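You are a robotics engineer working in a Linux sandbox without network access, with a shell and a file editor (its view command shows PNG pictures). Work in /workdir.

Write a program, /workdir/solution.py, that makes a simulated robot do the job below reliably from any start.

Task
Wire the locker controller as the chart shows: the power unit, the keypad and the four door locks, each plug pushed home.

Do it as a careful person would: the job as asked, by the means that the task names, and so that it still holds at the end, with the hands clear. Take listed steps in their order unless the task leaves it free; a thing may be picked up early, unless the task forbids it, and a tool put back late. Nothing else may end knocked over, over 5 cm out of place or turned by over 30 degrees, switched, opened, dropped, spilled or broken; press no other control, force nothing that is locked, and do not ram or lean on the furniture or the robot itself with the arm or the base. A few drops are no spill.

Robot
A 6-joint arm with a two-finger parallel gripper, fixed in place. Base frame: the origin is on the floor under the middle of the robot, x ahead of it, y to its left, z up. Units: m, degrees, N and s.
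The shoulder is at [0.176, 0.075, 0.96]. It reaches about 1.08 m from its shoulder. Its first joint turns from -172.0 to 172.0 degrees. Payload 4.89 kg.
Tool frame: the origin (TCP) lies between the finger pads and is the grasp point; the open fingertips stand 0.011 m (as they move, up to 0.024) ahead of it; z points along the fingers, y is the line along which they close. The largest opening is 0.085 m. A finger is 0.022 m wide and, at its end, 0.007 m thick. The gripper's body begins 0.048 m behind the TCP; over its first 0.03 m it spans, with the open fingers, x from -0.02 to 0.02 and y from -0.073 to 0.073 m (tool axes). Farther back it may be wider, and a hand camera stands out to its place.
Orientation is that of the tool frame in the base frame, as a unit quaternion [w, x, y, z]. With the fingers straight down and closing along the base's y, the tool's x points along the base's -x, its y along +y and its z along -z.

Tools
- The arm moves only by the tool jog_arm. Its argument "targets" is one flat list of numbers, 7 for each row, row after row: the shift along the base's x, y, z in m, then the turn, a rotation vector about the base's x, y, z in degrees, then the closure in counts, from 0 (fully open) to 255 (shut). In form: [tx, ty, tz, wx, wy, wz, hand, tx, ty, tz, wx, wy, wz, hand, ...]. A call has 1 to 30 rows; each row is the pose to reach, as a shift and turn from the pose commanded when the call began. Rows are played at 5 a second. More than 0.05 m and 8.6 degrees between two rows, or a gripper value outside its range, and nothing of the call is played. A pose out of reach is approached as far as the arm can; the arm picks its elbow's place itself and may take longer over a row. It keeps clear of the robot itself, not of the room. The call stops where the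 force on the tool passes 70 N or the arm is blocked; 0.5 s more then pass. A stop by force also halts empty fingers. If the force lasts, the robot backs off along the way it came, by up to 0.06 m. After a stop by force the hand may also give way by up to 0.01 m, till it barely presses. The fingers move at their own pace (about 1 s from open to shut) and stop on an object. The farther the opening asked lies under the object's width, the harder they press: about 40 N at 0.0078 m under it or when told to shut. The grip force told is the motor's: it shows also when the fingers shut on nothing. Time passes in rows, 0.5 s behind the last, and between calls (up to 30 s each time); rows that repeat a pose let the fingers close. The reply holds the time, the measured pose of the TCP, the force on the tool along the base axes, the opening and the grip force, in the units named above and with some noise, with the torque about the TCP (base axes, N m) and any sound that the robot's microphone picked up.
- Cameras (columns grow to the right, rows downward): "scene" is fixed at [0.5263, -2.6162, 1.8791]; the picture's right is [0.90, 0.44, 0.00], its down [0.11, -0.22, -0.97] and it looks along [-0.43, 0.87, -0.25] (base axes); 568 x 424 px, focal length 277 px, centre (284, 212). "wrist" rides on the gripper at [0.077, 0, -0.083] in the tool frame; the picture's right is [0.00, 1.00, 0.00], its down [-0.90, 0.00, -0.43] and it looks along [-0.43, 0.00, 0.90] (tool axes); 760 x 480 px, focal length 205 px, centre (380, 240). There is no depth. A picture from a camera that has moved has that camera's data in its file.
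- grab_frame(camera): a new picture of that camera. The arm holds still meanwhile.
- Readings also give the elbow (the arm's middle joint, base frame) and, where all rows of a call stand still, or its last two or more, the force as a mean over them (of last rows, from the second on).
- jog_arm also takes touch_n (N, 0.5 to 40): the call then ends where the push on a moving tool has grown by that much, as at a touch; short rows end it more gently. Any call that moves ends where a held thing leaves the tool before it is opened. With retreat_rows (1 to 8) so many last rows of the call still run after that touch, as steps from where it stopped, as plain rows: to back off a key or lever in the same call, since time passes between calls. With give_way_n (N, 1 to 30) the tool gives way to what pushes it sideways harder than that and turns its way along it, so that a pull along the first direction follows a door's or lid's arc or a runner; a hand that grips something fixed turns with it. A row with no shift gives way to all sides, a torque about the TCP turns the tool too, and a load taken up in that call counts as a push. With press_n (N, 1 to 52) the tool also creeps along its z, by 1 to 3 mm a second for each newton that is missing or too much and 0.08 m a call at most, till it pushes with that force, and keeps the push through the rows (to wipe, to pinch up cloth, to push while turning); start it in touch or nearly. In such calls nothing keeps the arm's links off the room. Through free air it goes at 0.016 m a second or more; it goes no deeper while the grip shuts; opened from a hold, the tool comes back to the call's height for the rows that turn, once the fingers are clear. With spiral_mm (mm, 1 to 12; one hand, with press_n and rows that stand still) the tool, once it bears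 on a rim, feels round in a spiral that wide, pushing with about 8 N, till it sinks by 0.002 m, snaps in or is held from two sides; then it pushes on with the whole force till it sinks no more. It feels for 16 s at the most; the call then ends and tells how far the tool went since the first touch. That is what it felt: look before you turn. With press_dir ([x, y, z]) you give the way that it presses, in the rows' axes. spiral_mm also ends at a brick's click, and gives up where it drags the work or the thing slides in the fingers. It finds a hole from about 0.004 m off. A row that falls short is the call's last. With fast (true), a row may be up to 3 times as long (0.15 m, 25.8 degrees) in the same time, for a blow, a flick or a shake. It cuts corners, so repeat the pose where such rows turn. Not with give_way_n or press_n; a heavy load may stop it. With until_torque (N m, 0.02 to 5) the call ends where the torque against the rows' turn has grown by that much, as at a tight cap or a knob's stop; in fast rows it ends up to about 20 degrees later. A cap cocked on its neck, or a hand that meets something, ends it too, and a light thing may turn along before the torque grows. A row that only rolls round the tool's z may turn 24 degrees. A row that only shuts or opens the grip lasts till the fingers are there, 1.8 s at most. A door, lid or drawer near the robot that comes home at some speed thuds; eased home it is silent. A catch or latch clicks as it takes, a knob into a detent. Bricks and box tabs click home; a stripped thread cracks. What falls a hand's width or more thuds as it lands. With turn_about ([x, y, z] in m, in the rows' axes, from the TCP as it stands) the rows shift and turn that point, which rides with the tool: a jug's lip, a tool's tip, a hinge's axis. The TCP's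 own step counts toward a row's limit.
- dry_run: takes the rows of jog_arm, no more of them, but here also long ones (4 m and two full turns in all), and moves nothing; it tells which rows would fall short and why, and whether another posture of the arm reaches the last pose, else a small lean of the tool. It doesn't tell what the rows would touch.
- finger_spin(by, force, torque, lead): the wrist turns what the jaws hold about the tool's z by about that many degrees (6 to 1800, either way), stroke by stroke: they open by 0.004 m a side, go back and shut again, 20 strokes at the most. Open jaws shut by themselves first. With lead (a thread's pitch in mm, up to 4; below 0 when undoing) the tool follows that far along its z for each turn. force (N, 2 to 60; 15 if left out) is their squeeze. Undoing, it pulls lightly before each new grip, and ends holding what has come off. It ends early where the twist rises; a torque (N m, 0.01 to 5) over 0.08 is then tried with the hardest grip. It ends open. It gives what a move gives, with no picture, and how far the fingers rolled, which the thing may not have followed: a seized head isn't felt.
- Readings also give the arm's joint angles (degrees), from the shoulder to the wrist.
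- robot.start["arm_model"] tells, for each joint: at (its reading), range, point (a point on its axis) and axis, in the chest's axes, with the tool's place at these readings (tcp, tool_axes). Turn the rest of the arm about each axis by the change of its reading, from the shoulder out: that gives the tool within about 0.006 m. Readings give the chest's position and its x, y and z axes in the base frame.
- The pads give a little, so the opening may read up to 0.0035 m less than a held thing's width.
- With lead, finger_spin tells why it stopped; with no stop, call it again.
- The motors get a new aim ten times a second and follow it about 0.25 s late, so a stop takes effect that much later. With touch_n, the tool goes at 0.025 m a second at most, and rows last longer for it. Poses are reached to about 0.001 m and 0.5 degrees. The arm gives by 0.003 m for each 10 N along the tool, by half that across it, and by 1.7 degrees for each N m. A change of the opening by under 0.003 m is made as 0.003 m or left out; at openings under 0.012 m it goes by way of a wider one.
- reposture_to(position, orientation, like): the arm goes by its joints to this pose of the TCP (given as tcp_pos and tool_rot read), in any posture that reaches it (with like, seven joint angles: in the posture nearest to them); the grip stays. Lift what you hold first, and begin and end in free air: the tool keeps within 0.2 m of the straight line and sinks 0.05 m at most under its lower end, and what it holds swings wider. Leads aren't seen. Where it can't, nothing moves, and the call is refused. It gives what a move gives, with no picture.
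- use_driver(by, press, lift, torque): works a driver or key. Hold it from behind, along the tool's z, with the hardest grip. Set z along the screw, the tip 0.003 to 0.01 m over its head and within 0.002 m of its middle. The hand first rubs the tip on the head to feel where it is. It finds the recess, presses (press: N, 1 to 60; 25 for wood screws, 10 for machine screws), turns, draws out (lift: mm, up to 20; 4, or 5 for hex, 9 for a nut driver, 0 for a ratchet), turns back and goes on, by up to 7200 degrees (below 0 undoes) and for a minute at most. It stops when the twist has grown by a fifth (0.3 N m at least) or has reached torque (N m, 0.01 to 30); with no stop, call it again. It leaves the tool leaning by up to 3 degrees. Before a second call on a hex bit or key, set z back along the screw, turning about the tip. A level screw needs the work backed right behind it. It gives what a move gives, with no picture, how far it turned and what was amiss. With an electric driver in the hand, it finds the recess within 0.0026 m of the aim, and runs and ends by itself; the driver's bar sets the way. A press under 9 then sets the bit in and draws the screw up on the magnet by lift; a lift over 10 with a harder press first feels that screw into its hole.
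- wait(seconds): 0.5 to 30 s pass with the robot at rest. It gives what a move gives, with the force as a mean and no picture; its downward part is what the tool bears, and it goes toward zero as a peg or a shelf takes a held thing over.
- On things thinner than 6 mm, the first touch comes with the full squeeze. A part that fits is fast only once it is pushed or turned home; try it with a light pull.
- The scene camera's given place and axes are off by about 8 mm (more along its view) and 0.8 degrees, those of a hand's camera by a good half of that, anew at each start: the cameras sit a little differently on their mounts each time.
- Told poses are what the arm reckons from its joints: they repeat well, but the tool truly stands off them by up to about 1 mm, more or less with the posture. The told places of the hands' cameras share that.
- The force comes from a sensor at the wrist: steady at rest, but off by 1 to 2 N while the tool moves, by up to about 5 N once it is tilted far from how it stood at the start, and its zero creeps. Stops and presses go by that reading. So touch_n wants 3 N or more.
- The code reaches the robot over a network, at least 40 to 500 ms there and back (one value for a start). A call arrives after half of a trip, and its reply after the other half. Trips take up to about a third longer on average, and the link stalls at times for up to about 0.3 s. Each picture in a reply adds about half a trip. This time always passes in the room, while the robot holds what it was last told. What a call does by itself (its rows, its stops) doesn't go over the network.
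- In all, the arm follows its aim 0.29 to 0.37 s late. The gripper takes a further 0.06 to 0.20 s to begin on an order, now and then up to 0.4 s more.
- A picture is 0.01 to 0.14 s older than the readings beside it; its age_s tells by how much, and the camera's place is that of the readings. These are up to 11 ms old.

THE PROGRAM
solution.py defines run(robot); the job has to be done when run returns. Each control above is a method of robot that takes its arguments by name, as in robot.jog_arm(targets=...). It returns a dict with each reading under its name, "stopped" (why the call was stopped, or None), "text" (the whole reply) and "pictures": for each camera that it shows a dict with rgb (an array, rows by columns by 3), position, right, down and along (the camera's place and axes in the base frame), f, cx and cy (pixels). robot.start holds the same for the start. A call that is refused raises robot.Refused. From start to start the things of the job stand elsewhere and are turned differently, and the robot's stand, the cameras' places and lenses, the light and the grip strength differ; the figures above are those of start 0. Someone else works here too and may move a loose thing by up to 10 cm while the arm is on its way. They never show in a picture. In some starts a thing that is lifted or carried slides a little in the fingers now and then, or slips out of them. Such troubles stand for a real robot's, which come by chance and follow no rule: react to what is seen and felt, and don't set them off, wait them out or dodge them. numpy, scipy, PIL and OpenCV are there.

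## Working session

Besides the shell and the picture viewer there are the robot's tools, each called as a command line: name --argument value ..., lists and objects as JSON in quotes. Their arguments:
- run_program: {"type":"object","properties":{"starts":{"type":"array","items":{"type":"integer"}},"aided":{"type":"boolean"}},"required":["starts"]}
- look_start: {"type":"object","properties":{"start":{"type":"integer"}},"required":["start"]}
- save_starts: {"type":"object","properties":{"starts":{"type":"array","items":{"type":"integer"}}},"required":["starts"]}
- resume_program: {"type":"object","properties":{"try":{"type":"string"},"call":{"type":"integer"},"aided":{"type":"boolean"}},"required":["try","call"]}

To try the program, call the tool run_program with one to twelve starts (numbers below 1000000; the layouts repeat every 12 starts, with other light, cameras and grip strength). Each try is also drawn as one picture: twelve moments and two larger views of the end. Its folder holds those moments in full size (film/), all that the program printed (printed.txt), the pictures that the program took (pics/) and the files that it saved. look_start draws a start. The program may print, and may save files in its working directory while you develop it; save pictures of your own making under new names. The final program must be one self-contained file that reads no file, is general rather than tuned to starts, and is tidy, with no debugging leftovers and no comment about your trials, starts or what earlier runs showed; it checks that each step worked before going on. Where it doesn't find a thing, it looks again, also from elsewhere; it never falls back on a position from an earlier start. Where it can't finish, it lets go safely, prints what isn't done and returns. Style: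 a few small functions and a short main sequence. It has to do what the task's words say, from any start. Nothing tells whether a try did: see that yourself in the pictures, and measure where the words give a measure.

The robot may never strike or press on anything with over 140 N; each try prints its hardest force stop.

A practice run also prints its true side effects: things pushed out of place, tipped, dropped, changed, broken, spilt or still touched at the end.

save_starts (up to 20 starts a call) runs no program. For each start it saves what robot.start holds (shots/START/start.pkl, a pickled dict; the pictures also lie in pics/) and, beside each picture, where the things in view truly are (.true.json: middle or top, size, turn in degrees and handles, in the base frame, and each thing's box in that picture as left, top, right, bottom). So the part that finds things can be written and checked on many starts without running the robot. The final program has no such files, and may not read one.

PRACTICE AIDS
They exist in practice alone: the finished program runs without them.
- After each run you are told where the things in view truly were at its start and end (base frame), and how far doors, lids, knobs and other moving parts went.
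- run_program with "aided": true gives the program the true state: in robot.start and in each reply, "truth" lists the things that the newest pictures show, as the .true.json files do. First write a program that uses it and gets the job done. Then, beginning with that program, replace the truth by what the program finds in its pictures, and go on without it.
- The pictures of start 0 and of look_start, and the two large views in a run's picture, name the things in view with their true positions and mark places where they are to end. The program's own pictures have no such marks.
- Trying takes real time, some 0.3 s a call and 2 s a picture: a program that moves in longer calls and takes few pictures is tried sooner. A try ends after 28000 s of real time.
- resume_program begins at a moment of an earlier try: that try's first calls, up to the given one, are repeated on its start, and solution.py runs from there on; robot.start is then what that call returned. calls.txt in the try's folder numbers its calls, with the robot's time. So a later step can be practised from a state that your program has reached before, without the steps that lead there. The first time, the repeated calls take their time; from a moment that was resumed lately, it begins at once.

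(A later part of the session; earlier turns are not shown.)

run_program --starts '[300,301,302,303,304,305,306,307,308,309,310,311]'

```text
start 300: the program ran to its end; ended at 905 s after 425 calls; force stops 0; side effects: none; picture: runs/056_start300/film.png
truly, at the start (base frame, m): black lead middle [0.532, 0.328, 0.743]; black plug middle [0.406, 0.464, 0.747], turned 43.0 degrees; black plug middle [0.657, 0.19, 0.747], turned -137.0 degrees; white plug middle [1.052, -0.156, 0.747], turned -125.0 degrees; red lead middle [0.49, 0.295, 0.743]; red plug middle [0.368, 0.438, 0.747], turned 43.0 degrees; red plug middle [0.624, 0.164, 0.747], turned -137.0 degrees; yellow lead middle [0.639, 0.191, 0.743]; yellow plug middle [0.483, 0.295, 0.747], turned 56.0 degrees; yellow plug middle [0.794, 0.085, 0.747], turned -124.0 degrees; green lead middle [0.755, -0.088, 0.745]; blue plug middle [0.704, -0.036, 0.747], turned 51.0 degrees
truly, at the end (base frame, m): black lead middle [0.584, 0.291, 0.762]; black plug middle [0.725, 0.23, 0.772], turned -46.0 degrees; white lead middle [0.926, -0.057, 0.76]; white plug middle [0.867, 0.089, 0.772], turned -44.0 degrees; white plug middle [1.071, -0.116, 0.772], turned -46.0 degrees; red lead middle [0.636, 0.21, 0.759]; red plug middle [0.783, 0.175, 0.772], turned -45.0 degrees; yellow lead middle [0.695, 0.148, 0.756]; yellow plug middle [0.84, 0.119, 0.772], turned -45.0 degrees; green lead middle [0.784, 0.058, 0.759]; green plug middle [0.755, 0.203, 0.772], turned -45.0 degrees; green plug middle [0.928, 0.03, 0.772], turned -45.0 degrees; blue lead middle [0.846, 0.001, 0.76]; blue plug middle [0.811, 0.147, 0.772], turned -45.0 degrees; blue plug middle [0.992, -0.034, 0.772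], turned -45.0 degrees; wiring chart middle [1.027, 0.341, 0.873], turned -36.0 degrees
All twelve plugs are home.

start 301: the program ran to its end; ended at 1160 s after 494 calls; force stops 0; side effects: none; picture: runs/056_start301/film.png
truly, at the start (base frame, m): black lead middle [0.568, 0.297, 0.743]; black plug middle [0.422, 0.412, 0.747], turned 51.0 degrees; black plug middle [0.712, 0.18, 0.747], turned -129.0 degrees; white lead middle [0.89, -0.011, 0.743]; white plug middle [0.991, -0.167, 0.747], turned -147.0 degrees; red lead middle [0.484, 0.278, 0.743]; red plug middle [0.361, 0.421, 0.747], turned 41.0 degrees; red plug middle [0.605, 0.135, 0.747], turned -139.0 degrees; yellow lead middle [0.491, 0.154, 0.743]; yellow plug middle [0.361, 0.289, 0.747], turned 44.0 degrees; yellow plug middle [0.62, 0.018, 0.747], turned -136.0 degrees; green lead middle [0.876, -0.078, 0.743]; green plug middle [0.979, -0.235, 0.747], turned -146.0 degrees; blue lead middle [0.903, -0.168, 0.743]; blue plug middle [0.799, -0.012, 0.747], turned 38.0 degrees; blue plug middle [1.028, -0.309, 0.747], turned -142.0 degrees
truly, at the end (base frame, m): black lead middle [0.58, 0.29, 0.76]; black plug middle [0.725, 0.23, 0.772], turned -45.0 degrees; white lead middle [0.927, -0.057, 0.76]; white plug middle [0.867, 0.089, 0.772], turned -45.0 degrees; white plug middle [1.072, -0.116, 0.772], turned -45.0 degrees; red lead middle [0.638, 0.209, 0.758]; red plug middle [0.783, 0.175, 0.772], turned -46.0 degrees; yellow lead middle [0.695, 0.147, 0.759]; yellow plug middle [0.84, 0.118, 0.772], turned -45.0 degrees; green lead middle [0.785, 0.059, 0.754]; green plug middle [0.755, 0.203, 0.772], turned -45.0 degrees; green plug middle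 [0.928, 0.03, 0.772], turned -45.0 degrees; blue lead middle [0.846, 0.001, 0.756]; blue plug middle [0.812, 0.146, 0.772], turned -45.0 degrees; blue plug middle [0.992, -0.034, 0.772], turned -45.0 degrees; wiring chart middle [1.024, 0.304, 0.873], turned -43.0 degrees
All twelve plugs are home.

start 302: the program ran to its end; ended at 775 s after 385 calls; force stops 0; side effects: none; picture: runs/056_start302/film.png
truly, at the start (base frame, m): black lead middle [0.645, 0.34, 0.743]; black plug middle [0.52, 0.477, 0.747], turned 42.0 degrees; black plug middle [0.768, 0.201, 0.747], turned -138.0 degrees; white lead middle [0.925, -0.021, 0.743]; white plug middle [0.783, 0.098, 0.747], turned 50.0 degrees; white plug middle [1.066, -0.141, 0.747], turned -130.0 degrees; red lead middle [0.513, 0.277, 0.743]; red plug middle [0.377, 0.407, 0.747], turned 46.0 degrees; red plug middle [0.647, 0.147, 0.747], turned -134.0 degrees; yellow lead middle [0.422, 0.33, 0.743]; yellow plug middle [0.558, 0.2, 0.747], turned -137.0 degrees; green lead middle [0.814, 0.013, 0.743]; green plug middle [0.704, 0.166, 0.747], turned 40.0 degrees; green plug middle [0.943, -0.123, 0.747], turned -140.0 degrees; blue lead middle [0.882, -0.108, 0.743]; blue plug middle [0.746, 0.021, 0.747], turned 46.0 degrees
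truly, at the end (base frame, m): black plug middle [0.725, 0.301, 0.772], turned -45.0 degrees; white lead middle [0.926, 0.014, 0.761]; white plug middle [0.867, 0.159, 0.772], turned -44.0 degrees; white plug middle [1.072, -0.046, 0.772], turned -46.0 degrees; red lead middle [0.696, 0.218, 0.756]; red plug middle [0.84, 0.189, 0.772], turned -45.0 degrees; yellow lead middle [0.637, 0.28, 0.759]; yellow plug middle [0.783, 0.246, 0.772], turned -45.0 degrees; green lead middle [0.782, 0.127, 0.755]; green plug middle [0.755, 0.274, 0.772], turned -45.0 degrees; green plug middle [0.928, 0.101, 0.772], turned -45.0 degrees; blue lead middle [0.845, 0.072, 0.76]; blue plug middle [0.811, 0.217, 0.772], turned -45.0 degrees; blue plug middle [0.992, 0.037, 0.772], turned -45.0 degrees; wiring chart middle [1.058, 0.383, 0.873], turned -39.0 degrees
All twelve plugs are home.

start 303: the program ran to its end; ended at 967 s after 444 calls; force stops 0; side effects: none; picture: runs/056_start303/film.png
truly, at the start (base frame, m): black lead middle [0.607, 0.348, 0.743]; black plug middle [0.498, 0.497, 0.747], turned 36.0 degrees; black plug middle [0.715, 0.196, 0.747], turned -144.0 degrees; white lead middle [0.858, 0.116, 0.743]; white plug middle [0.728, 0.248, 0.747], turned 44.0 degrees; red lead middle [0.536, 0.273, 0.743]; red plug middle [0.426, 0.425, 0.747], turned 35.0 degrees; red plug middle [0.643, 0.119, 0.747], turned -145.0 degrees; yellow lead middle [0.465, 0.325, 0.743]; yellow plug middle [0.373, 0.488, 0.747], turned 31.0 degrees; yellow plug middle [0.566, 0.167, 0.747], turned -149.0 degrees; green plug middle [0.799, 0.12, 0.747], turned 35.0 degrees; blue lead middle [0.883, -0.107, 0.743]
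truly, at the end (base frame, m): black lead middle [0.58, 0.361, 0.76]; black plug middle [0.725, 0.301, 0.772], turned -45.0 degrees; white lead middle [0.927, 0.014, 0.76]; white plug middle [0.867, 0.159, 0.772], turned -45.0 degrees; white plug middle [1.071, -0.046, 0.772], turned -46.0 degrees; red lead middle [0.696, 0.218, 0.758]; red plug middle [0.84, 0.189, 0.772], turned -45.0 degrees; yellow lead middle [0.637, 0.281, 0.757]; yellow plug middle [0.783, 0.245, 0.772], turned -45.0 degrees; green lead middle [0.784, 0.13, 0.756]; green plug middle [0.755, 0.274, 0.772], turned -45.0 degrees; green plug middle [0.928, 0.101, 0.772], turned -45.0 degrees; blue lead middle [0.847, 0.072, 0.756]; blue plug middle [0.812, 0.217, 0.772], turned -45.0 degrees; blue plug middle [0.992, 0.037, 0.772], turned -46.0 degrees
All twelve plugs are home.

start 304: the program ran to its end; ended at 863 s after 433 calls; force stops 0; side effects: none; picture: runs/056_start304/film.png
truly, at the start (base frame, m): black lead middle [0.603, 0.325, 0.743]; black plug middle [0.467, 0.452, 0.747], turned 47.0 degrees; black plug middle [0.737, 0.197, 0.747], turned -133.0 degrees; white lead middle [0.917, -0.001, 0.743]; red lead middle [0.561, 0.221, 0.743]; red plug middle [0.399, 0.317, 0.747], turned 59.0 degrees; red plug middle [0.72, 0.123, 0.747], turned -121.0 degrees; yellow lead middle [0.406, 0.292, 0.743]; yellow plug middle [0.519, 0.142, 0.747], turned -145.0 degrees; green lead middle [0.806, 0.059, 0.743]; green plug middle [0.663, 0.18, 0.747], turned 50.0 degrees; green plug middle [0.949, -0.062, 0.747], turned -128.0 degrees; blue lead middle [0.883, -0.155, 0.743]; blue plug middle [0.733, -0.042, 0.747], turned 53.0 degrees
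truly, at the end (base frame, m): black plug middle [0.69, 0.266, 0.772], turned -45.0 degrees; white lead middle [0.891, -0.022, 0.76]; white plug middle [0.831, 0.124, 0.772], turned -44.0 degrees; white plug middle [1.036, -0.081, 0.772], turned -46.0 degrees; red lead middle [0.66, 0.183, 0.756]; red plug middle [0.804, 0.154, 0.772], turned -46.0 degrees; yellow lead middle [0.601, 0.245, 0.759]; yellow plug middle [0.748, 0.21, 0.772], turned -45.0 degrees; green lead middle [0.749, 0.094, 0.755]; green plug middle [0.72, 0.238, 0.772], turned -44.0 degrees; green plug middle [0.893, 0.065, 0.772], turned -45.0 degrees; blue lead middle [0.81, 0.036, 0.759]; blue plug middle [0.776, 0.182, 0.772], turned -45.0 degrees; blue plug middle [0.956, 0.002, 0.772], turned -45.0 degrees
All twelve plugs are home.

start 305: the program ran to its end; ended at 967 s after 390 calls; force stops 0; side effects: none; picture: runs/056_start305/film.png
truly, at the start (base frame, m): black lead middle [0.577, 0.275, 0.743]; black plug middle [0.434, 0.392, 0.747], turned 50.0 degrees; black plug middle [0.72, 0.155, 0.747], turned -130.0 degrees; white lead middle [0.784, 0.062, 0.743]; white plug middle [0.63, 0.16, 0.747], turned 62.0 degrees; red lead middle [0.418, 0.283, 0.743]; red plug middle [0.279, 0.41, 0.747], turned 47.0 degrees; red plug middle [0.555, 0.156, 0.747], turned -133.0 degrees; yellow lead middle [0.393, 0.217, 0.743]; yellow plug middle [0.517, 0.077, 0.747], turned -138.0 degrees; green lead middle [0.857, -0.027, 0.743]; green plug middle [0.7, 0.067, 0.747], turned 65.0 degrees; blue lead middle [0.663, -0.018, 0.743]; blue plug middle [0.539, 0.123, 0.747], turned 41.0 degrees; blue plug middle [0.786, -0.159, 0.747], turned -139.0 degrees
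truly, at the end (base frame, m): white lead middle [0.855, 0.014, 0.76]; white plug middle [0.796, 0.159, 0.772], turned -45.0 degrees; white plug middle [1.0, -0.045, 0.772], turned -47.0 degrees; red lead middle [0.568, 0.281, 0.756]; red plug middle [0.712, 0.246, 0.772], turned -45.0 degrees; yellow lead middle [0.624, 0.217, 0.759]; yellow plug middle [0.769, 0.189, 0.772], turned -45.0 degrees; green lead middle [0.776, 0.072, 0.756]; green plug middle [0.741, 0.217, 0.772], turned -45.0 degrees; green plug middle [0.921, 0.037, 0.772], turned -45.0 degrees; blue lead middle [0.713, 0.13, 0.757]; blue plug middle [0.684, 0.274, 0.772], turned -45.0 degrees; blue plug middle [0.857, 0.101, 0.772], turned -45.0 degrees
All twelve plugs are home.

start 306: the program ran to its end; ended at 922 s after 427 calls; force stops 0; side effects: none; picture: runs/056_start306/film.png
truly, at the start (base frame, m): black lead middle [0.554, 0.382, 0.743]; black plug middle [0.402, 0.488, 0.747], turned 55.0 degrees; black plug middle [0.705, 0.274, 0.747], turned -125.0 degrees; red lead middle [0.474, 0.288, 0.743]; red plug middle [0.337, 0.416, 0.747], turned 47.0 degrees; red plug middle [0.609, 0.158, 0.747], turned -133.0 degrees; yellow lead middle [0.394, 0.293, 0.743]; yellow plug middle [0.262, 0.427, 0.747], turned 44.0 degrees; yellow plug middle [0.524, 0.158, 0.747], turned -136.0 degrees; green lead middle [0.77, 0.043, 0.743]; green plug middle [0.651, 0.188, 0.747], turned 39.0 degrees; blue lead middle [0.866, -0.059, 0.743]; blue plug middle [0.707, 0.04, 0.747], turned 58.0 degrees; blue plug middle [1.024, -0.16, 0.747], turned -122.0 degrees
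truly, at the end (base frame, m): white lead middle [0.891, 0.049, 0.761]; white plug middle [0.831, 0.195, 0.772], turned -44.0 degrees; white plug middle [1.036, -0.01, 0.772], turned -45.0 degrees; red lead middle [0.661, 0.253, 0.756]; red plug middle [0.804, 0.224, 0.772], turned -45.0 degrees; yellow lead middle [0.602, 0.316, 0.759]; yellow plug middle [0.748, 0.281, 0.772], turned -45.0 degrees; green lead middle [0.749, 0.165, 0.755]; green plug middle [0.719, 0.309, 0.772], turned -45.0 degrees; green plug middle [0.893, 0.136, 0.772], turned -45.0 degrees; blue lead middle [0.81, 0.107, 0.759]; blue plug middle [0.776, 0.253, 0.772], turned -45.0 degrees; blue plug middle [0.956, 0.072, 0.772], turned -45.0 degrees
All twelve plugs are home.

start 307: the program ran to its end; ended at 775 s after 400 calls; force stops 0; side effects: none; picture: runs/056_start307/film.png
truly, at the start (base frame, m): black lead middle [0.544, 0.385, 0.743]; black plug middle [0.428, 0.529, 0.747], turned 38.0 degrees; red lead middle [0.532, 0.27, 0.743]; red plug middle [0.381, 0.383, 0.747], turned 53.0 degrees; red plug middle [0.68, 0.156, 0.747], turned -127.0 degrees; yellow lead middle [0.466, 0.391, 0.744]; yellow plug middle [0.3, 0.477, 0.747], turned 62.0 degrees; yellow plug middle [0.638, 0.317, 0.748], turned -109.0 degrees; green plug middle [0.74, 0.121, 0.747], turned 43.0 degrees
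truly, at the end (base frame, m): black lead middle [0.58, 0.361, 0.759]; black plug middle [0.725, 0.301, 0.772], turned -46.0 degrees; white lead middle [0.928, 0.015, 0.755]; white plug middle [0.867, 0.159, 0.772], turned -45.0 degrees; white plug middle [1.071, -0.045, 0.772], turned -47.0 degrees; red lead middle [0.696, 0.217, 0.759]; red plug middle [0.84, 0.189, 0.772], turned -45.0 degrees; yellow lead middle [0.638, 0.281, 0.756]; yellow plug middle [0.783, 0.246, 0.772], turned -45.0 degrees; green lead middle [0.784, 0.129, 0.757]; green plug middle [0.755, 0.274, 0.772], turned -45.0 degrees; green plug middle [0.928, 0.101, 0.772], turned -45.0 degrees; blue lead middle [0.846, 0.072, 0.756]; blue plug middle [0.812, 0.217, 0.772], turned -44.0 degrees; blue plug middle [0.992, 0.037, 0.772], turned -45.0 degrees; wiring chart middle [1.015, 0.388, 0.873], turned -47.0 degrees
All twelve plugs are home.

start 308: the program ran to its end; ended at 985 s after 447 calls; force stops 0; side effects: none; picture: runs/056_start308/film.png
truly, at the start (base frame, m): black lead middle [0.819, -0.228, 0.743]; black plug middle [0.695, -0.366, 0.747], turned 138.0 degrees; white lead middle [0.411, -0.606, 0.743]; white plug middle [0.568, -0.507, 0.747], turned -58.0 degrees; white plug middle [0.253, -0.702, 0.747], turned 122.0 degrees; red lead middle [0.72, -0.297, 0.743]; red plug middle [0.592, -0.435, 0.747], turned 138.0 degrees; green lead middle [0.39, -0.474, 0.744]; green plug middle [0.272, -0.617, 0.747], turned 133.0 degrees; blue lead middle [0.373, -0.436, 0.743]; blue plug middle [0.538, -0.347, 0.747], turned -60.0 degrees; blue plug middle [0.211, -0.531, 0.747], turned 120.0 degrees
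truly, at the end (base frame, m): white lead middle [0.403, -0.609, 0.76]; white plug middle [0.548, -0.548, 0.772], turned -135.0 degrees; white plug middle [0.343, -0.753, 0.772], turned -135.0 degrees; red lead middle [0.607, -0.377, 0.755]; red plug middle [0.578, -0.521, 0.772], turned -135.0 degrees; green lead middle [0.461, -0.528, 0.757]; green plug middle [0.606, -0.493, 0.772], turned -135.0 degrees; green plug middle [0.426, -0.673, 0.772], turned -136.0 degrees; blue lead middle [0.518, -0.465, 0.757]; blue plug middle [0.49, -0.61, 0.772], turned -135.0 degrees; wiring chart middle [0.779, -0.718, 0.873], turned -147.0 degrees
All twelve plugs are home.

start 309: the program ran to its end; ended at 874 s after 422 calls; force stops 0; side effects: none; picture: runs/056_start309/film.png
truly, at the start (base frame, m): black lead middle [0.542, 0.259, 0.744]; black plug middle [0.398, 0.375, 0.747], turned 51.0 degrees; black plug middle [0.684, 0.139, 0.747], turned -129.0 degrees; white lead middle [0.879, -0.041, 0.745]; white plug middle [0.726, 0.072, 0.747], turned 49.0 degrees; red lead middle [0.582, 0.206, 0.743]; red plug middle [0.487, 0.368, 0.747], turned 30.0 degrees; red plug middle [0.674, 0.044, 0.747], turned -150.0 degrees; yellow lead middle [0.444, 0.239, 0.743]; yellow plug middle [0.295, 0.353, 0.747], turned 52.0 degrees; yellow plug middle [0.592, 0.124, 0.747], turned -128.0 degrees; green plug middle [0.802, 0.035, 0.747], turned 26.0 degrees; blue lead middle [0.771, -0.098, 0.743]; blue plug middle [0.622, 0.015, 0.747], turned 53.0 degrees
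truly, at the end (base frame, m): black plug middle [0.69, 0.195, 0.772], turned -46.0 degrees; white lead middle [0.889, -0.092, 0.76]; white plug middle [0.831, 0.053, 0.772], turned -45.0 degrees; white plug middle [1.036, -0.152, 0.772], turned -46.0 degrees; red lead middle [0.661, 0.112, 0.755]; red plug middle [0.804, 0.083, 0.772], turned -45.0 degrees; yellow lead middle [0.602, 0.174, 0.759]; yellow plug middle [0.748, 0.14, 0.772], turned -45.0 degrees; green lead middle [0.814, -0.033, 0.755]; green plug middle [0.776, 0.111, 0.772], turned -45.0 degrees; green plug middle [0.956, -0.069, 0.772], turned -45.0 degrees; blue lead middle [0.748, 0.023, 0.76]; blue plug middle [0.72, 0.168, 0.772], turned -45.0 degrees; blue plug middle [0.893, -0.005, 0.772], turned -45.0 degrees
All twelve plugs are home.

start 310: the program ran to its end; ended at 1001 s after 394 calls; force stops 0; side effects: none; picture: runs/056_start310/film.png
truly, at the start (base frame, m): black lead middle [0.549, 0.37, 0.743]; black plug middle [0.677, 0.235, 0.747], turned -136.0 degrees; white lead middle [0.842, -0.005, 0.743]; white plug middle [0.722, 0.135, 0.747], turned 40.0 degrees; white plug middle [0.962, -0.147, 0.747], turned -140.0 degrees; red lead middle [0.492, 0.305, 0.743]; red plug middle [0.623, 0.172, 0.747], turned -135.0 degrees; yellow lead middle [0.401, 0.214, 0.743]; yellow plug middle [0.528, 0.077, 0.747], turned -137.0 degrees; green lead middle [0.908, -0.089, 0.745]; green plug middle [0.736, -0.008, 0.747], turned 57.0 degrees; green plug middle [1.051, -0.211, 0.747], turned -123.0 degrees; blue lead middle [0.816, -0.072, 0.743]; blue plug middle [0.707, 0.08, 0.747], turned 35.0 degrees; blue plug middle [0.924, -0.226, 0.747],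 turned -145.0 degrees
truly, at the end (base frame, m): black plug middle [0.69, 0.266, 0.772], turned -45.0 degrees; white lead middle [0.893, -0.02, 0.757]; white plug middle [0.831, 0.124, 0.772], turned -44.0 degrees; white plug middle [1.036, -0.081, 0.772], turned -45.0 degrees; red lead middle [0.603, 0.245, 0.756]; red plug middle [0.748, 0.21, 0.772], turned -45.0 degrees; yellow lead middle [0.66, 0.182, 0.759]; yellow plug middle [0.804, 0.154, 0.772], turned -45.0 degrees; green lead middle [0.826, 0.069, 0.757]; green plug middle [0.776, 0.182, 0.772], turned -45.0 degrees; green plug middle [0.956, 0.002, 0.772], turned -46.0 degrees; blue lead middle [0.748, 0.095, 0.756]; blue plug middle [0.72, 0.238, 0.772], turned -45.0 degrees; blue plug middle [0.893, 0.065, 0.772], turned -45.0 degrees
All twelve plugs are home.

start 311: the program ran to its end; ended at 794 s after 400 calls; force stops 0; side effects: none; picture: runs/056_start311/film.png
truly, at the start (base frame, m): black lead middle [0.602, 0.292, 0.743]; black plug middle [0.466, 0.419, 0.747], turned 47.0 degrees; red lead middle [0.427, 0.344, 0.743]; red plug middle [0.326, 0.503, 0.747], turned 32.0 degrees; red plug middle [0.526, 0.186, 0.747], turned -148.0 degrees; yellow lead middle [0.446, 0.148, 0.743]; yellow plug middle [0.316, 0.283, 0.747], turned 44.0 degrees; yellow plug middle [0.574, 0.011, 0.747], turned -136.0 degrees; green lead middle [0.909, -0.073, 0.743]; blue plug middle [0.671, -0.016, 0.747], turned 46.0 degrees
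truly, at the end (base frame, m): white lead middle [0.856, 0.014, 0.76]; white plug middle [0.796, 0.159, 0.772], turned -45.0 degrees; white plug middle [1.001, -0.046, 0.772], turned -45.0 degrees; red plug middle [0.712, 0.246, 0.772], turned -45.0 degrees; yellow lead middle [0.624, 0.217, 0.759]; yellow plug middle [0.769, 0.189, 0.772], turned -45.0 degrees; green lead middle [0.776, 0.071, 0.756]; green plug middle [0.741, 0.217, 0.772], turned -45.0 degrees; green plug middle [0.921, 0.037, 0.772], turned -46.0 degrees; blue lead middle [0.713, 0.13, 0.757]; blue plug middle [0.857, 0.101, 0.772], turned -45.0 degrees; wiring chart middle [0.917, 0.376, 0.873], turned -53.0 degrees
All twelve plugs are home.
```

```bash
cd /workdir && python3 verify.py 056; python3 verify4.py 056; cat verify.py | head -60; cat verify4.py
```

```text
300 KP2PK2114433 finished PK2143 ['drag'] end repush 0
301 PPKK34311422 finished PK3142 ['failed@064', 'failed@294', 'failed@316', 'drag'] end repush 0
302 PPKK33224141 finished PK3241 [] end repush 0
303 KPPK31244321 finished PK4321 ['failed@063', 'drag'] end repush 0
304 PK3PK2342141 finished PK3241 ['drag', 'drag'] end repush 0
305 4PKPK4113322 finished PK4132 [] end repush 0
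306 KPPK43322141 finished PK3241 ['failed@256'] end repush 0
307 KPPK41323412 finished PK3412 [] end repush 0
308 P2PKK3241134 finished PK2134 ['failed@065', 'drag'] end repush 0
309 P4K2PK124133 finished PK2413 ['drag'] end repush 0
310 PPK4K1133242 finished PK1342 [] end repush 0
311 P4PKK1413322 finished PK4132 [] end repush 0
import glob, sys, cv2, numpy as np
run = sys.argv[1]
dirs = sorted(glob.glob(f'runs/{run}_start*'))
rows = []
for d in dirs:
    P = sorted(glob.glob(d + '/pics/*_wrist.png'))
    chart = cv2.rotate(cv2.imread(P[3]), cv2.ROTATE_180)[200:480, 150:610]
    left = cv2.rotate(cv2.imread(P[-10]), cv2.ROTATE_180)[200:480, 30:730]
    right = cv2.rotate(cv2.imread(P[-3]), cv2.ROTATE_180)[200:480, 30:730]
    row = np.hstack([chart, left, right])
    cv2.putText(row, d[-3:], (4, 22), 0, 0.8, (0, 0, 255), 2)
    rows.append(row)
for k in range(0, len(rows), 4):
    cv2.imwrite(f'pics/verify_{run}_{k//4}.png', np.vstack(rows[k:k+4]))
import glob, json, sys, numpy as np
from solution import SOCKETS
names = list(SOCKETS); ys = np.array([v[0] for v in SOCKETS.values()])
lead = {'power unit': 'P', 'POWER': 'P', 'keypad': 'K', 'KEYS': 'K', 'lock 1': '1', 'B': '1', 'lock 2': '2', 'D': '2', 'lock 3': '3', 'A': '3', 'lock 4': '4', 'C': '4'}
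for d in sorted(glob.glob(f'runs/{sys.argv[1]}_start*')):
    J = sorted(glob.glob(d + '/pics/*_wrist.json'))
    C = [json.load(open(j)) for j in J]
    pos = np.array([c['position'] for c in C]); z = pos[:, 2] - 0.74
    last = max(k for k in range(len(z)) if z[k] > 0.28)
    end = [k for k in range(last, len(z)) if 0.186 < z[k] < 0.2]
    if len(end) < 13: print(d, 'unfinished'); continue
    side = np.array(C[end[1]]['right']); y = (pos - pos[end[1]]) @ side + 0.39
    first = next(k for k in range(15, len(z)) if z[k] > 0.28)
    seq, ev = [], []
    for k in range(first, end[0] + 1):
        if 0.186 < z[k] < 0.2 and z[k - 1] < 0.2:
            n = 'keypad' if np.linalg.norm(pos[k] - pos[end[-1]]) < 0.004 else names[np.argmin(abs(ys[:-1] - y[k]))]
            if seq and seq[-1] == n: ev.append('repush')
            else: seq.append(n)
        elif 0.22 < z[k] < 0.245: ev.append('drag')
        elif z[k] < 0.18 and z[k + 1] > 0.28: ev.append('failed@' + J[k][-14:-11])
    done = [lead[n] for i, n in enumerate(seq) if sum(lead[m] == lead[n] for m in seq[:i + 1]) == 2]
    print(d.split('start')[1], ''.join(lead[n] for n in seq), 'finished', ''.join(done), ev, 'end repush', len(end) - 13)
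```

View /workdir/pics/verify_056_0.png

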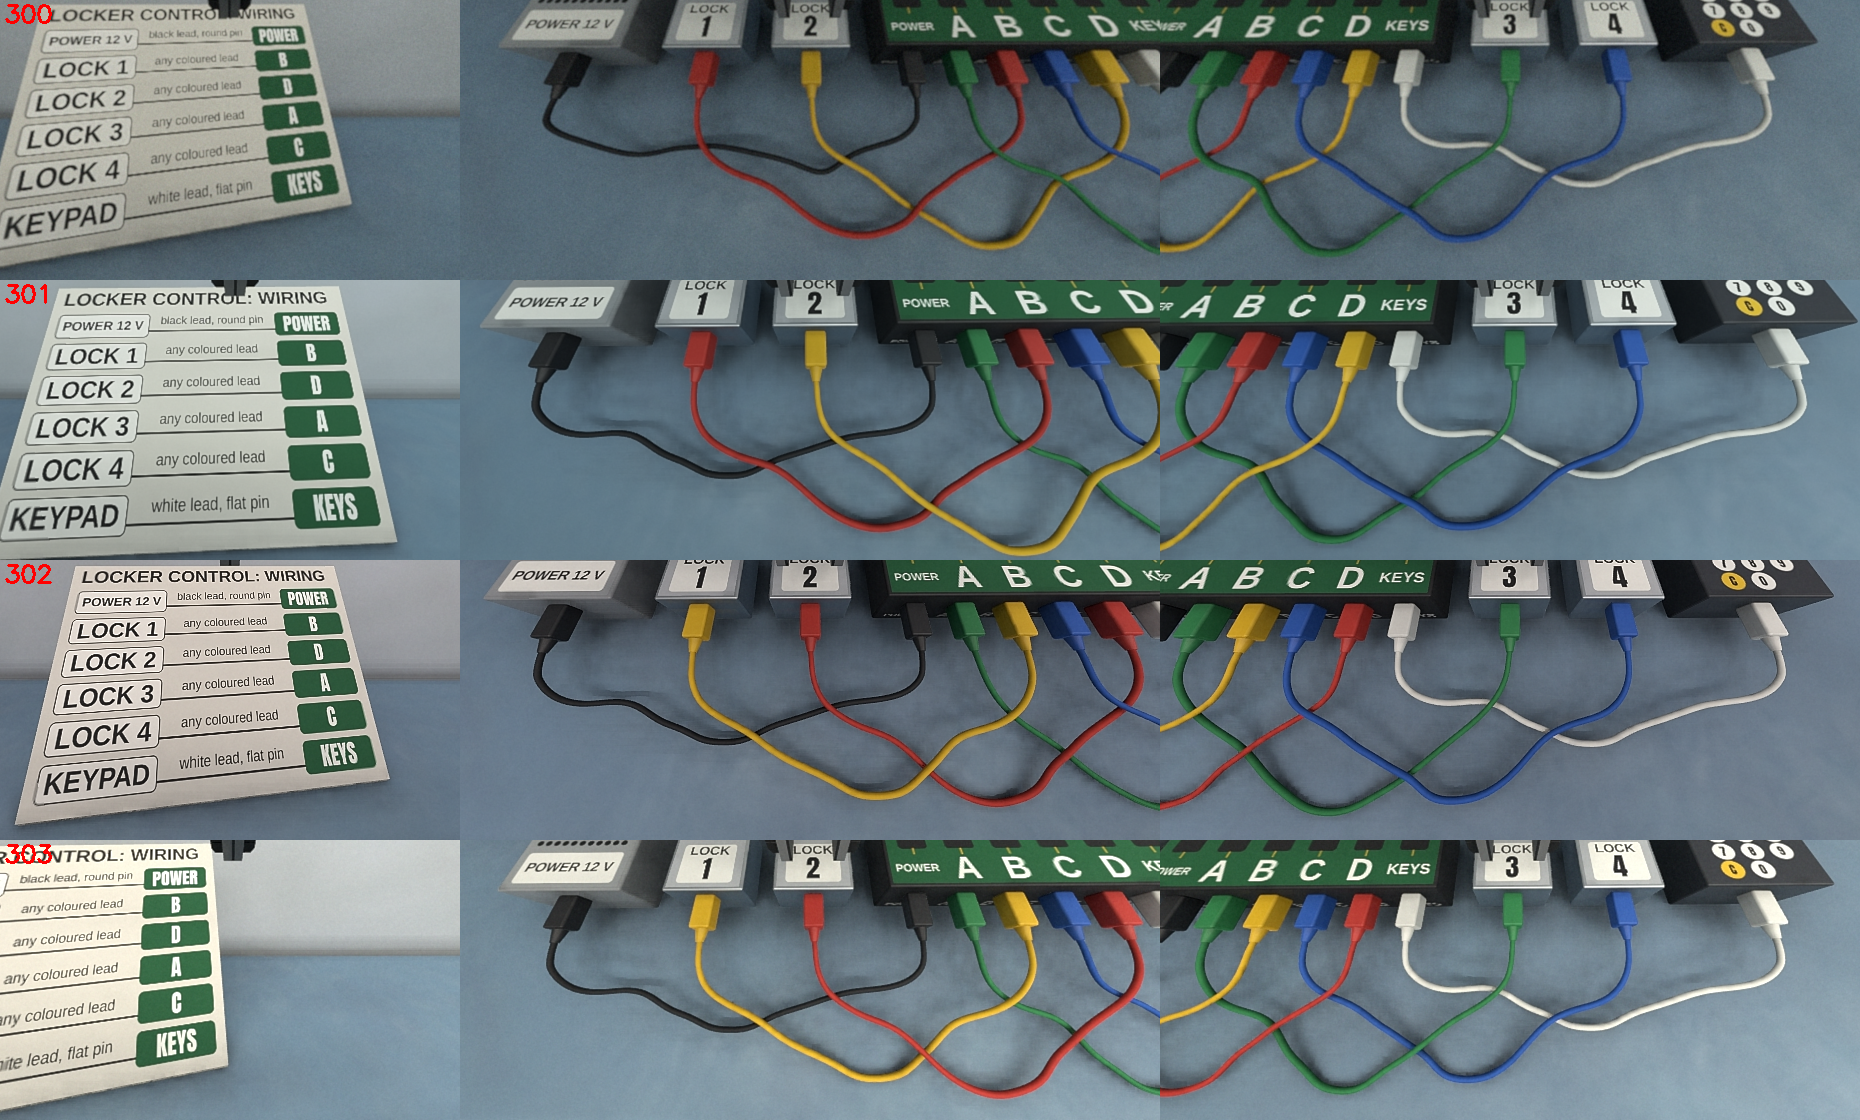

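View /workdir/pics/verify_056_1.png

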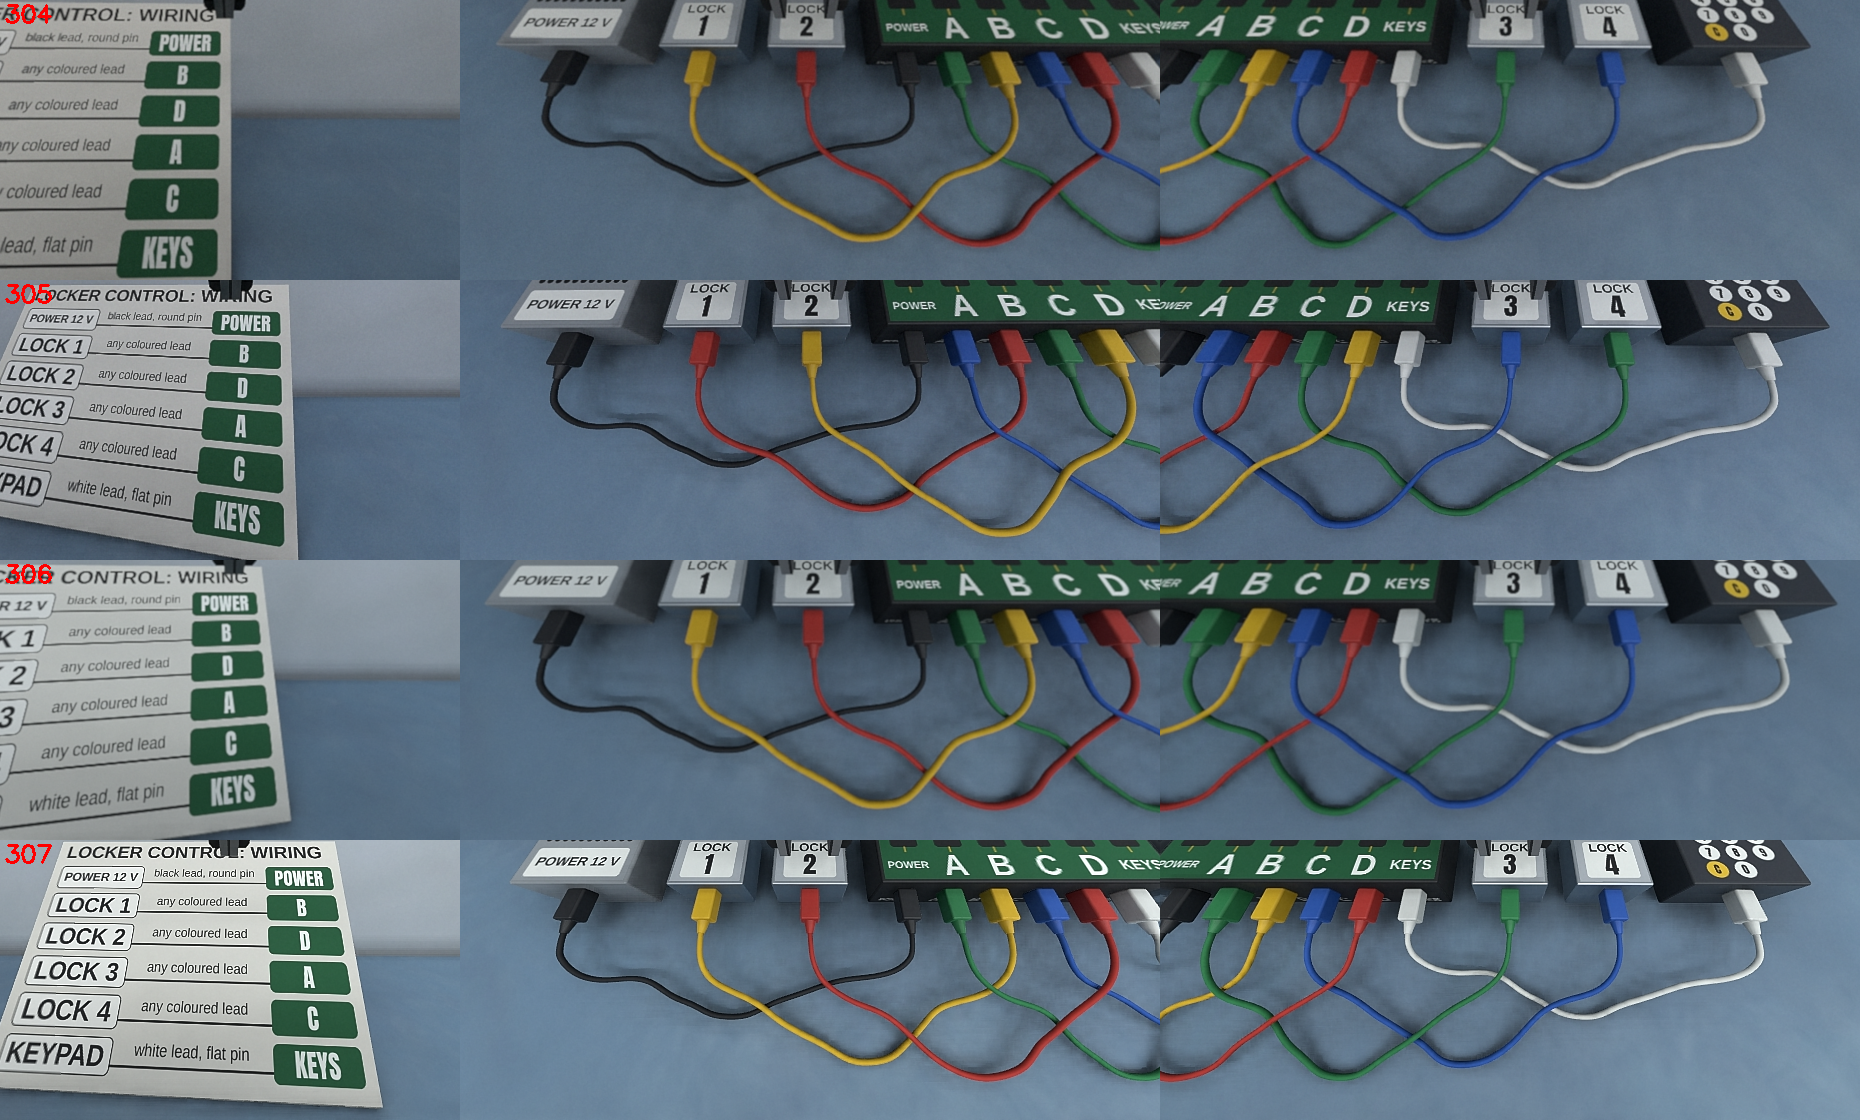

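View /workdir/pics/verify_056_2.png

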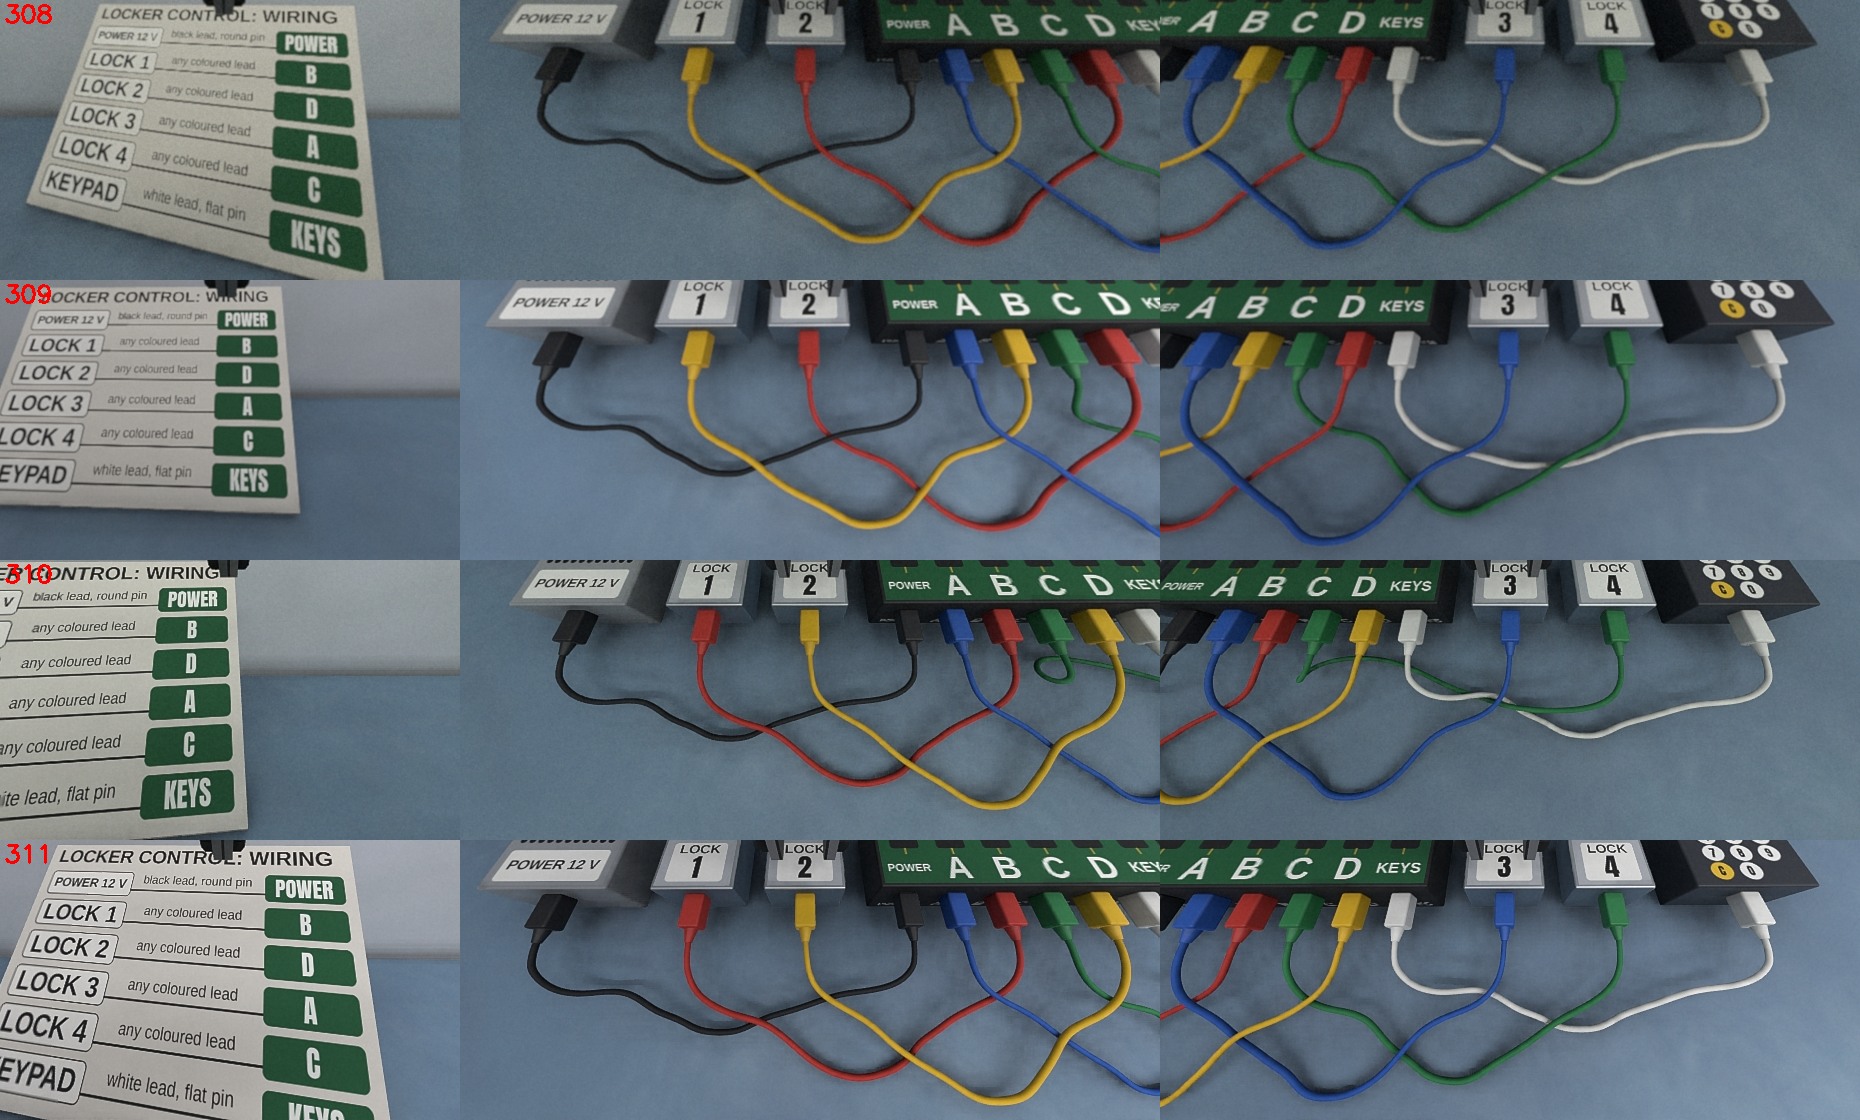

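```bash
cd /workdir && cp solution.py solution_056.py && ls runs/056_start301 && head -c 1500 runs/056_start301/calls.txt && echo ... && sed -n 55,75p runs/056_start301/calls.txt | cut -c1-260; grep -h -i -o -E "(thud|slip|left the|leaves|drop)[a-z ]*" runs/056_start*/calls.txt | sort | uniq -c
```

```text
calls.txt
film
film.png
pics
printed.txt
solution.py
1 2.5 s jog_arm
2 2.9 s grab_frame
3 6.4 s jog_arm
4 6.9 s grab_frame
5 9.6 s jog_arm
6 10.1 s grab_frame
7 12.1 s jog_arm
8 12.6 s grab_frame
9 15.2 s jog_arm
10 17.2 s jog_arm
11 17.7 s grab_frame
12 20.8 s jog_arm
13 21.2 s grab_frame
14 24.5 s jog_arm
15 24.9 s grab_frame
16 28.1 s jog_arm
17 28.6 s grab_frame
18 31.7 s jog_arm
19 32.1 s grab_frame
20 34.5 s jog_arm
21 34.9 s grab_frame
22 38.0 s jog_arm
23 38.3 s grab_frame
24 40.9 s jog_arm
25 41.3 s grab_frame
26 45.2 s jog_arm
27 45.6 s grab_frame
28 48.6 s jog_arm
29 49.1 s grab_frame
30 51.6 s jog_arm
31 52.0 s grab_frame
32 54.4 s jog_arm
33 54.8 s grab_frame
34 60.0 s jog_arm
35 60.4 s grab_frame
36 64.9 s jog_arm
37 65.3 s grab_frame
38 70.3 s jog_arm
39 70.7 s grab_frame
40 73.8 s jog_arm
41 74.2 s grab_frame
42 78.7 s jog_arm
43 79.1 s grab_frame
44 83.9 s jog_arm
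45 84.3 s grab_frame
46 89.7 s jog_arm
47 91.7 s jog_arm
48 92.1 s grab_frame
49 94.2 s jog_arm
50 94.6 s grab_frame
51 98.3 s jog_arm
52 102.3 s jog_arm
53 104.0 s jog_arm
54 106.2 s jog_arm
55 108.4 s jog_arm
56 111.9 s jog_arm
57 116.8 s jog_arm
58 120.0 s jog_arm
59 122.0 s jog_arm
60 124.2 s jog_arm
61 128.1 s jog_arm
62 128.4 s grab_frame
63 132.7 s jog_arm
64 133.1 s grab_frame
65 137.9 s jog_arm
66 138.4 s grab_frame
67 143.6 s jog_arm
68 145.5 s jog_arm
69 145.9 s grab_frame
70 148.1 s jog_arm
71 148.5 s grab_frame
72 151.0 s jog_arm
73 154.8 s jog_arm
74 156.4 s jog_arm
75 158.1 s jog_arm
76 159.6 s jog_arm
77 161.8 s jog_arm
78 164.0 s jog_...
55 108.4 s jog_arm
56 111.9 s jog_arm
57 116.8 s jog_arm
58 120.0 s jog_arm
59 122.0 s jog_arm
60 124.2 s jog_arm
61 128.1 s jog_arm
62 128.4 s grab_frame
63 132.7 s jog_arm
64 133.1 s grab_frame
65 137.9 s jog_arm
66 138.4 s grab_frame
67 143.6 s jog_arm
68 145.5 s jog_arm
69 145.9 s grab_frame
70 148.1 s jog_arm
71 148.5 s grab_frame
72 151.0 s jog_arm
73 154.8 s jog_arm
74 156.4 s jog_arm
75 158.1 s jog_arm
```

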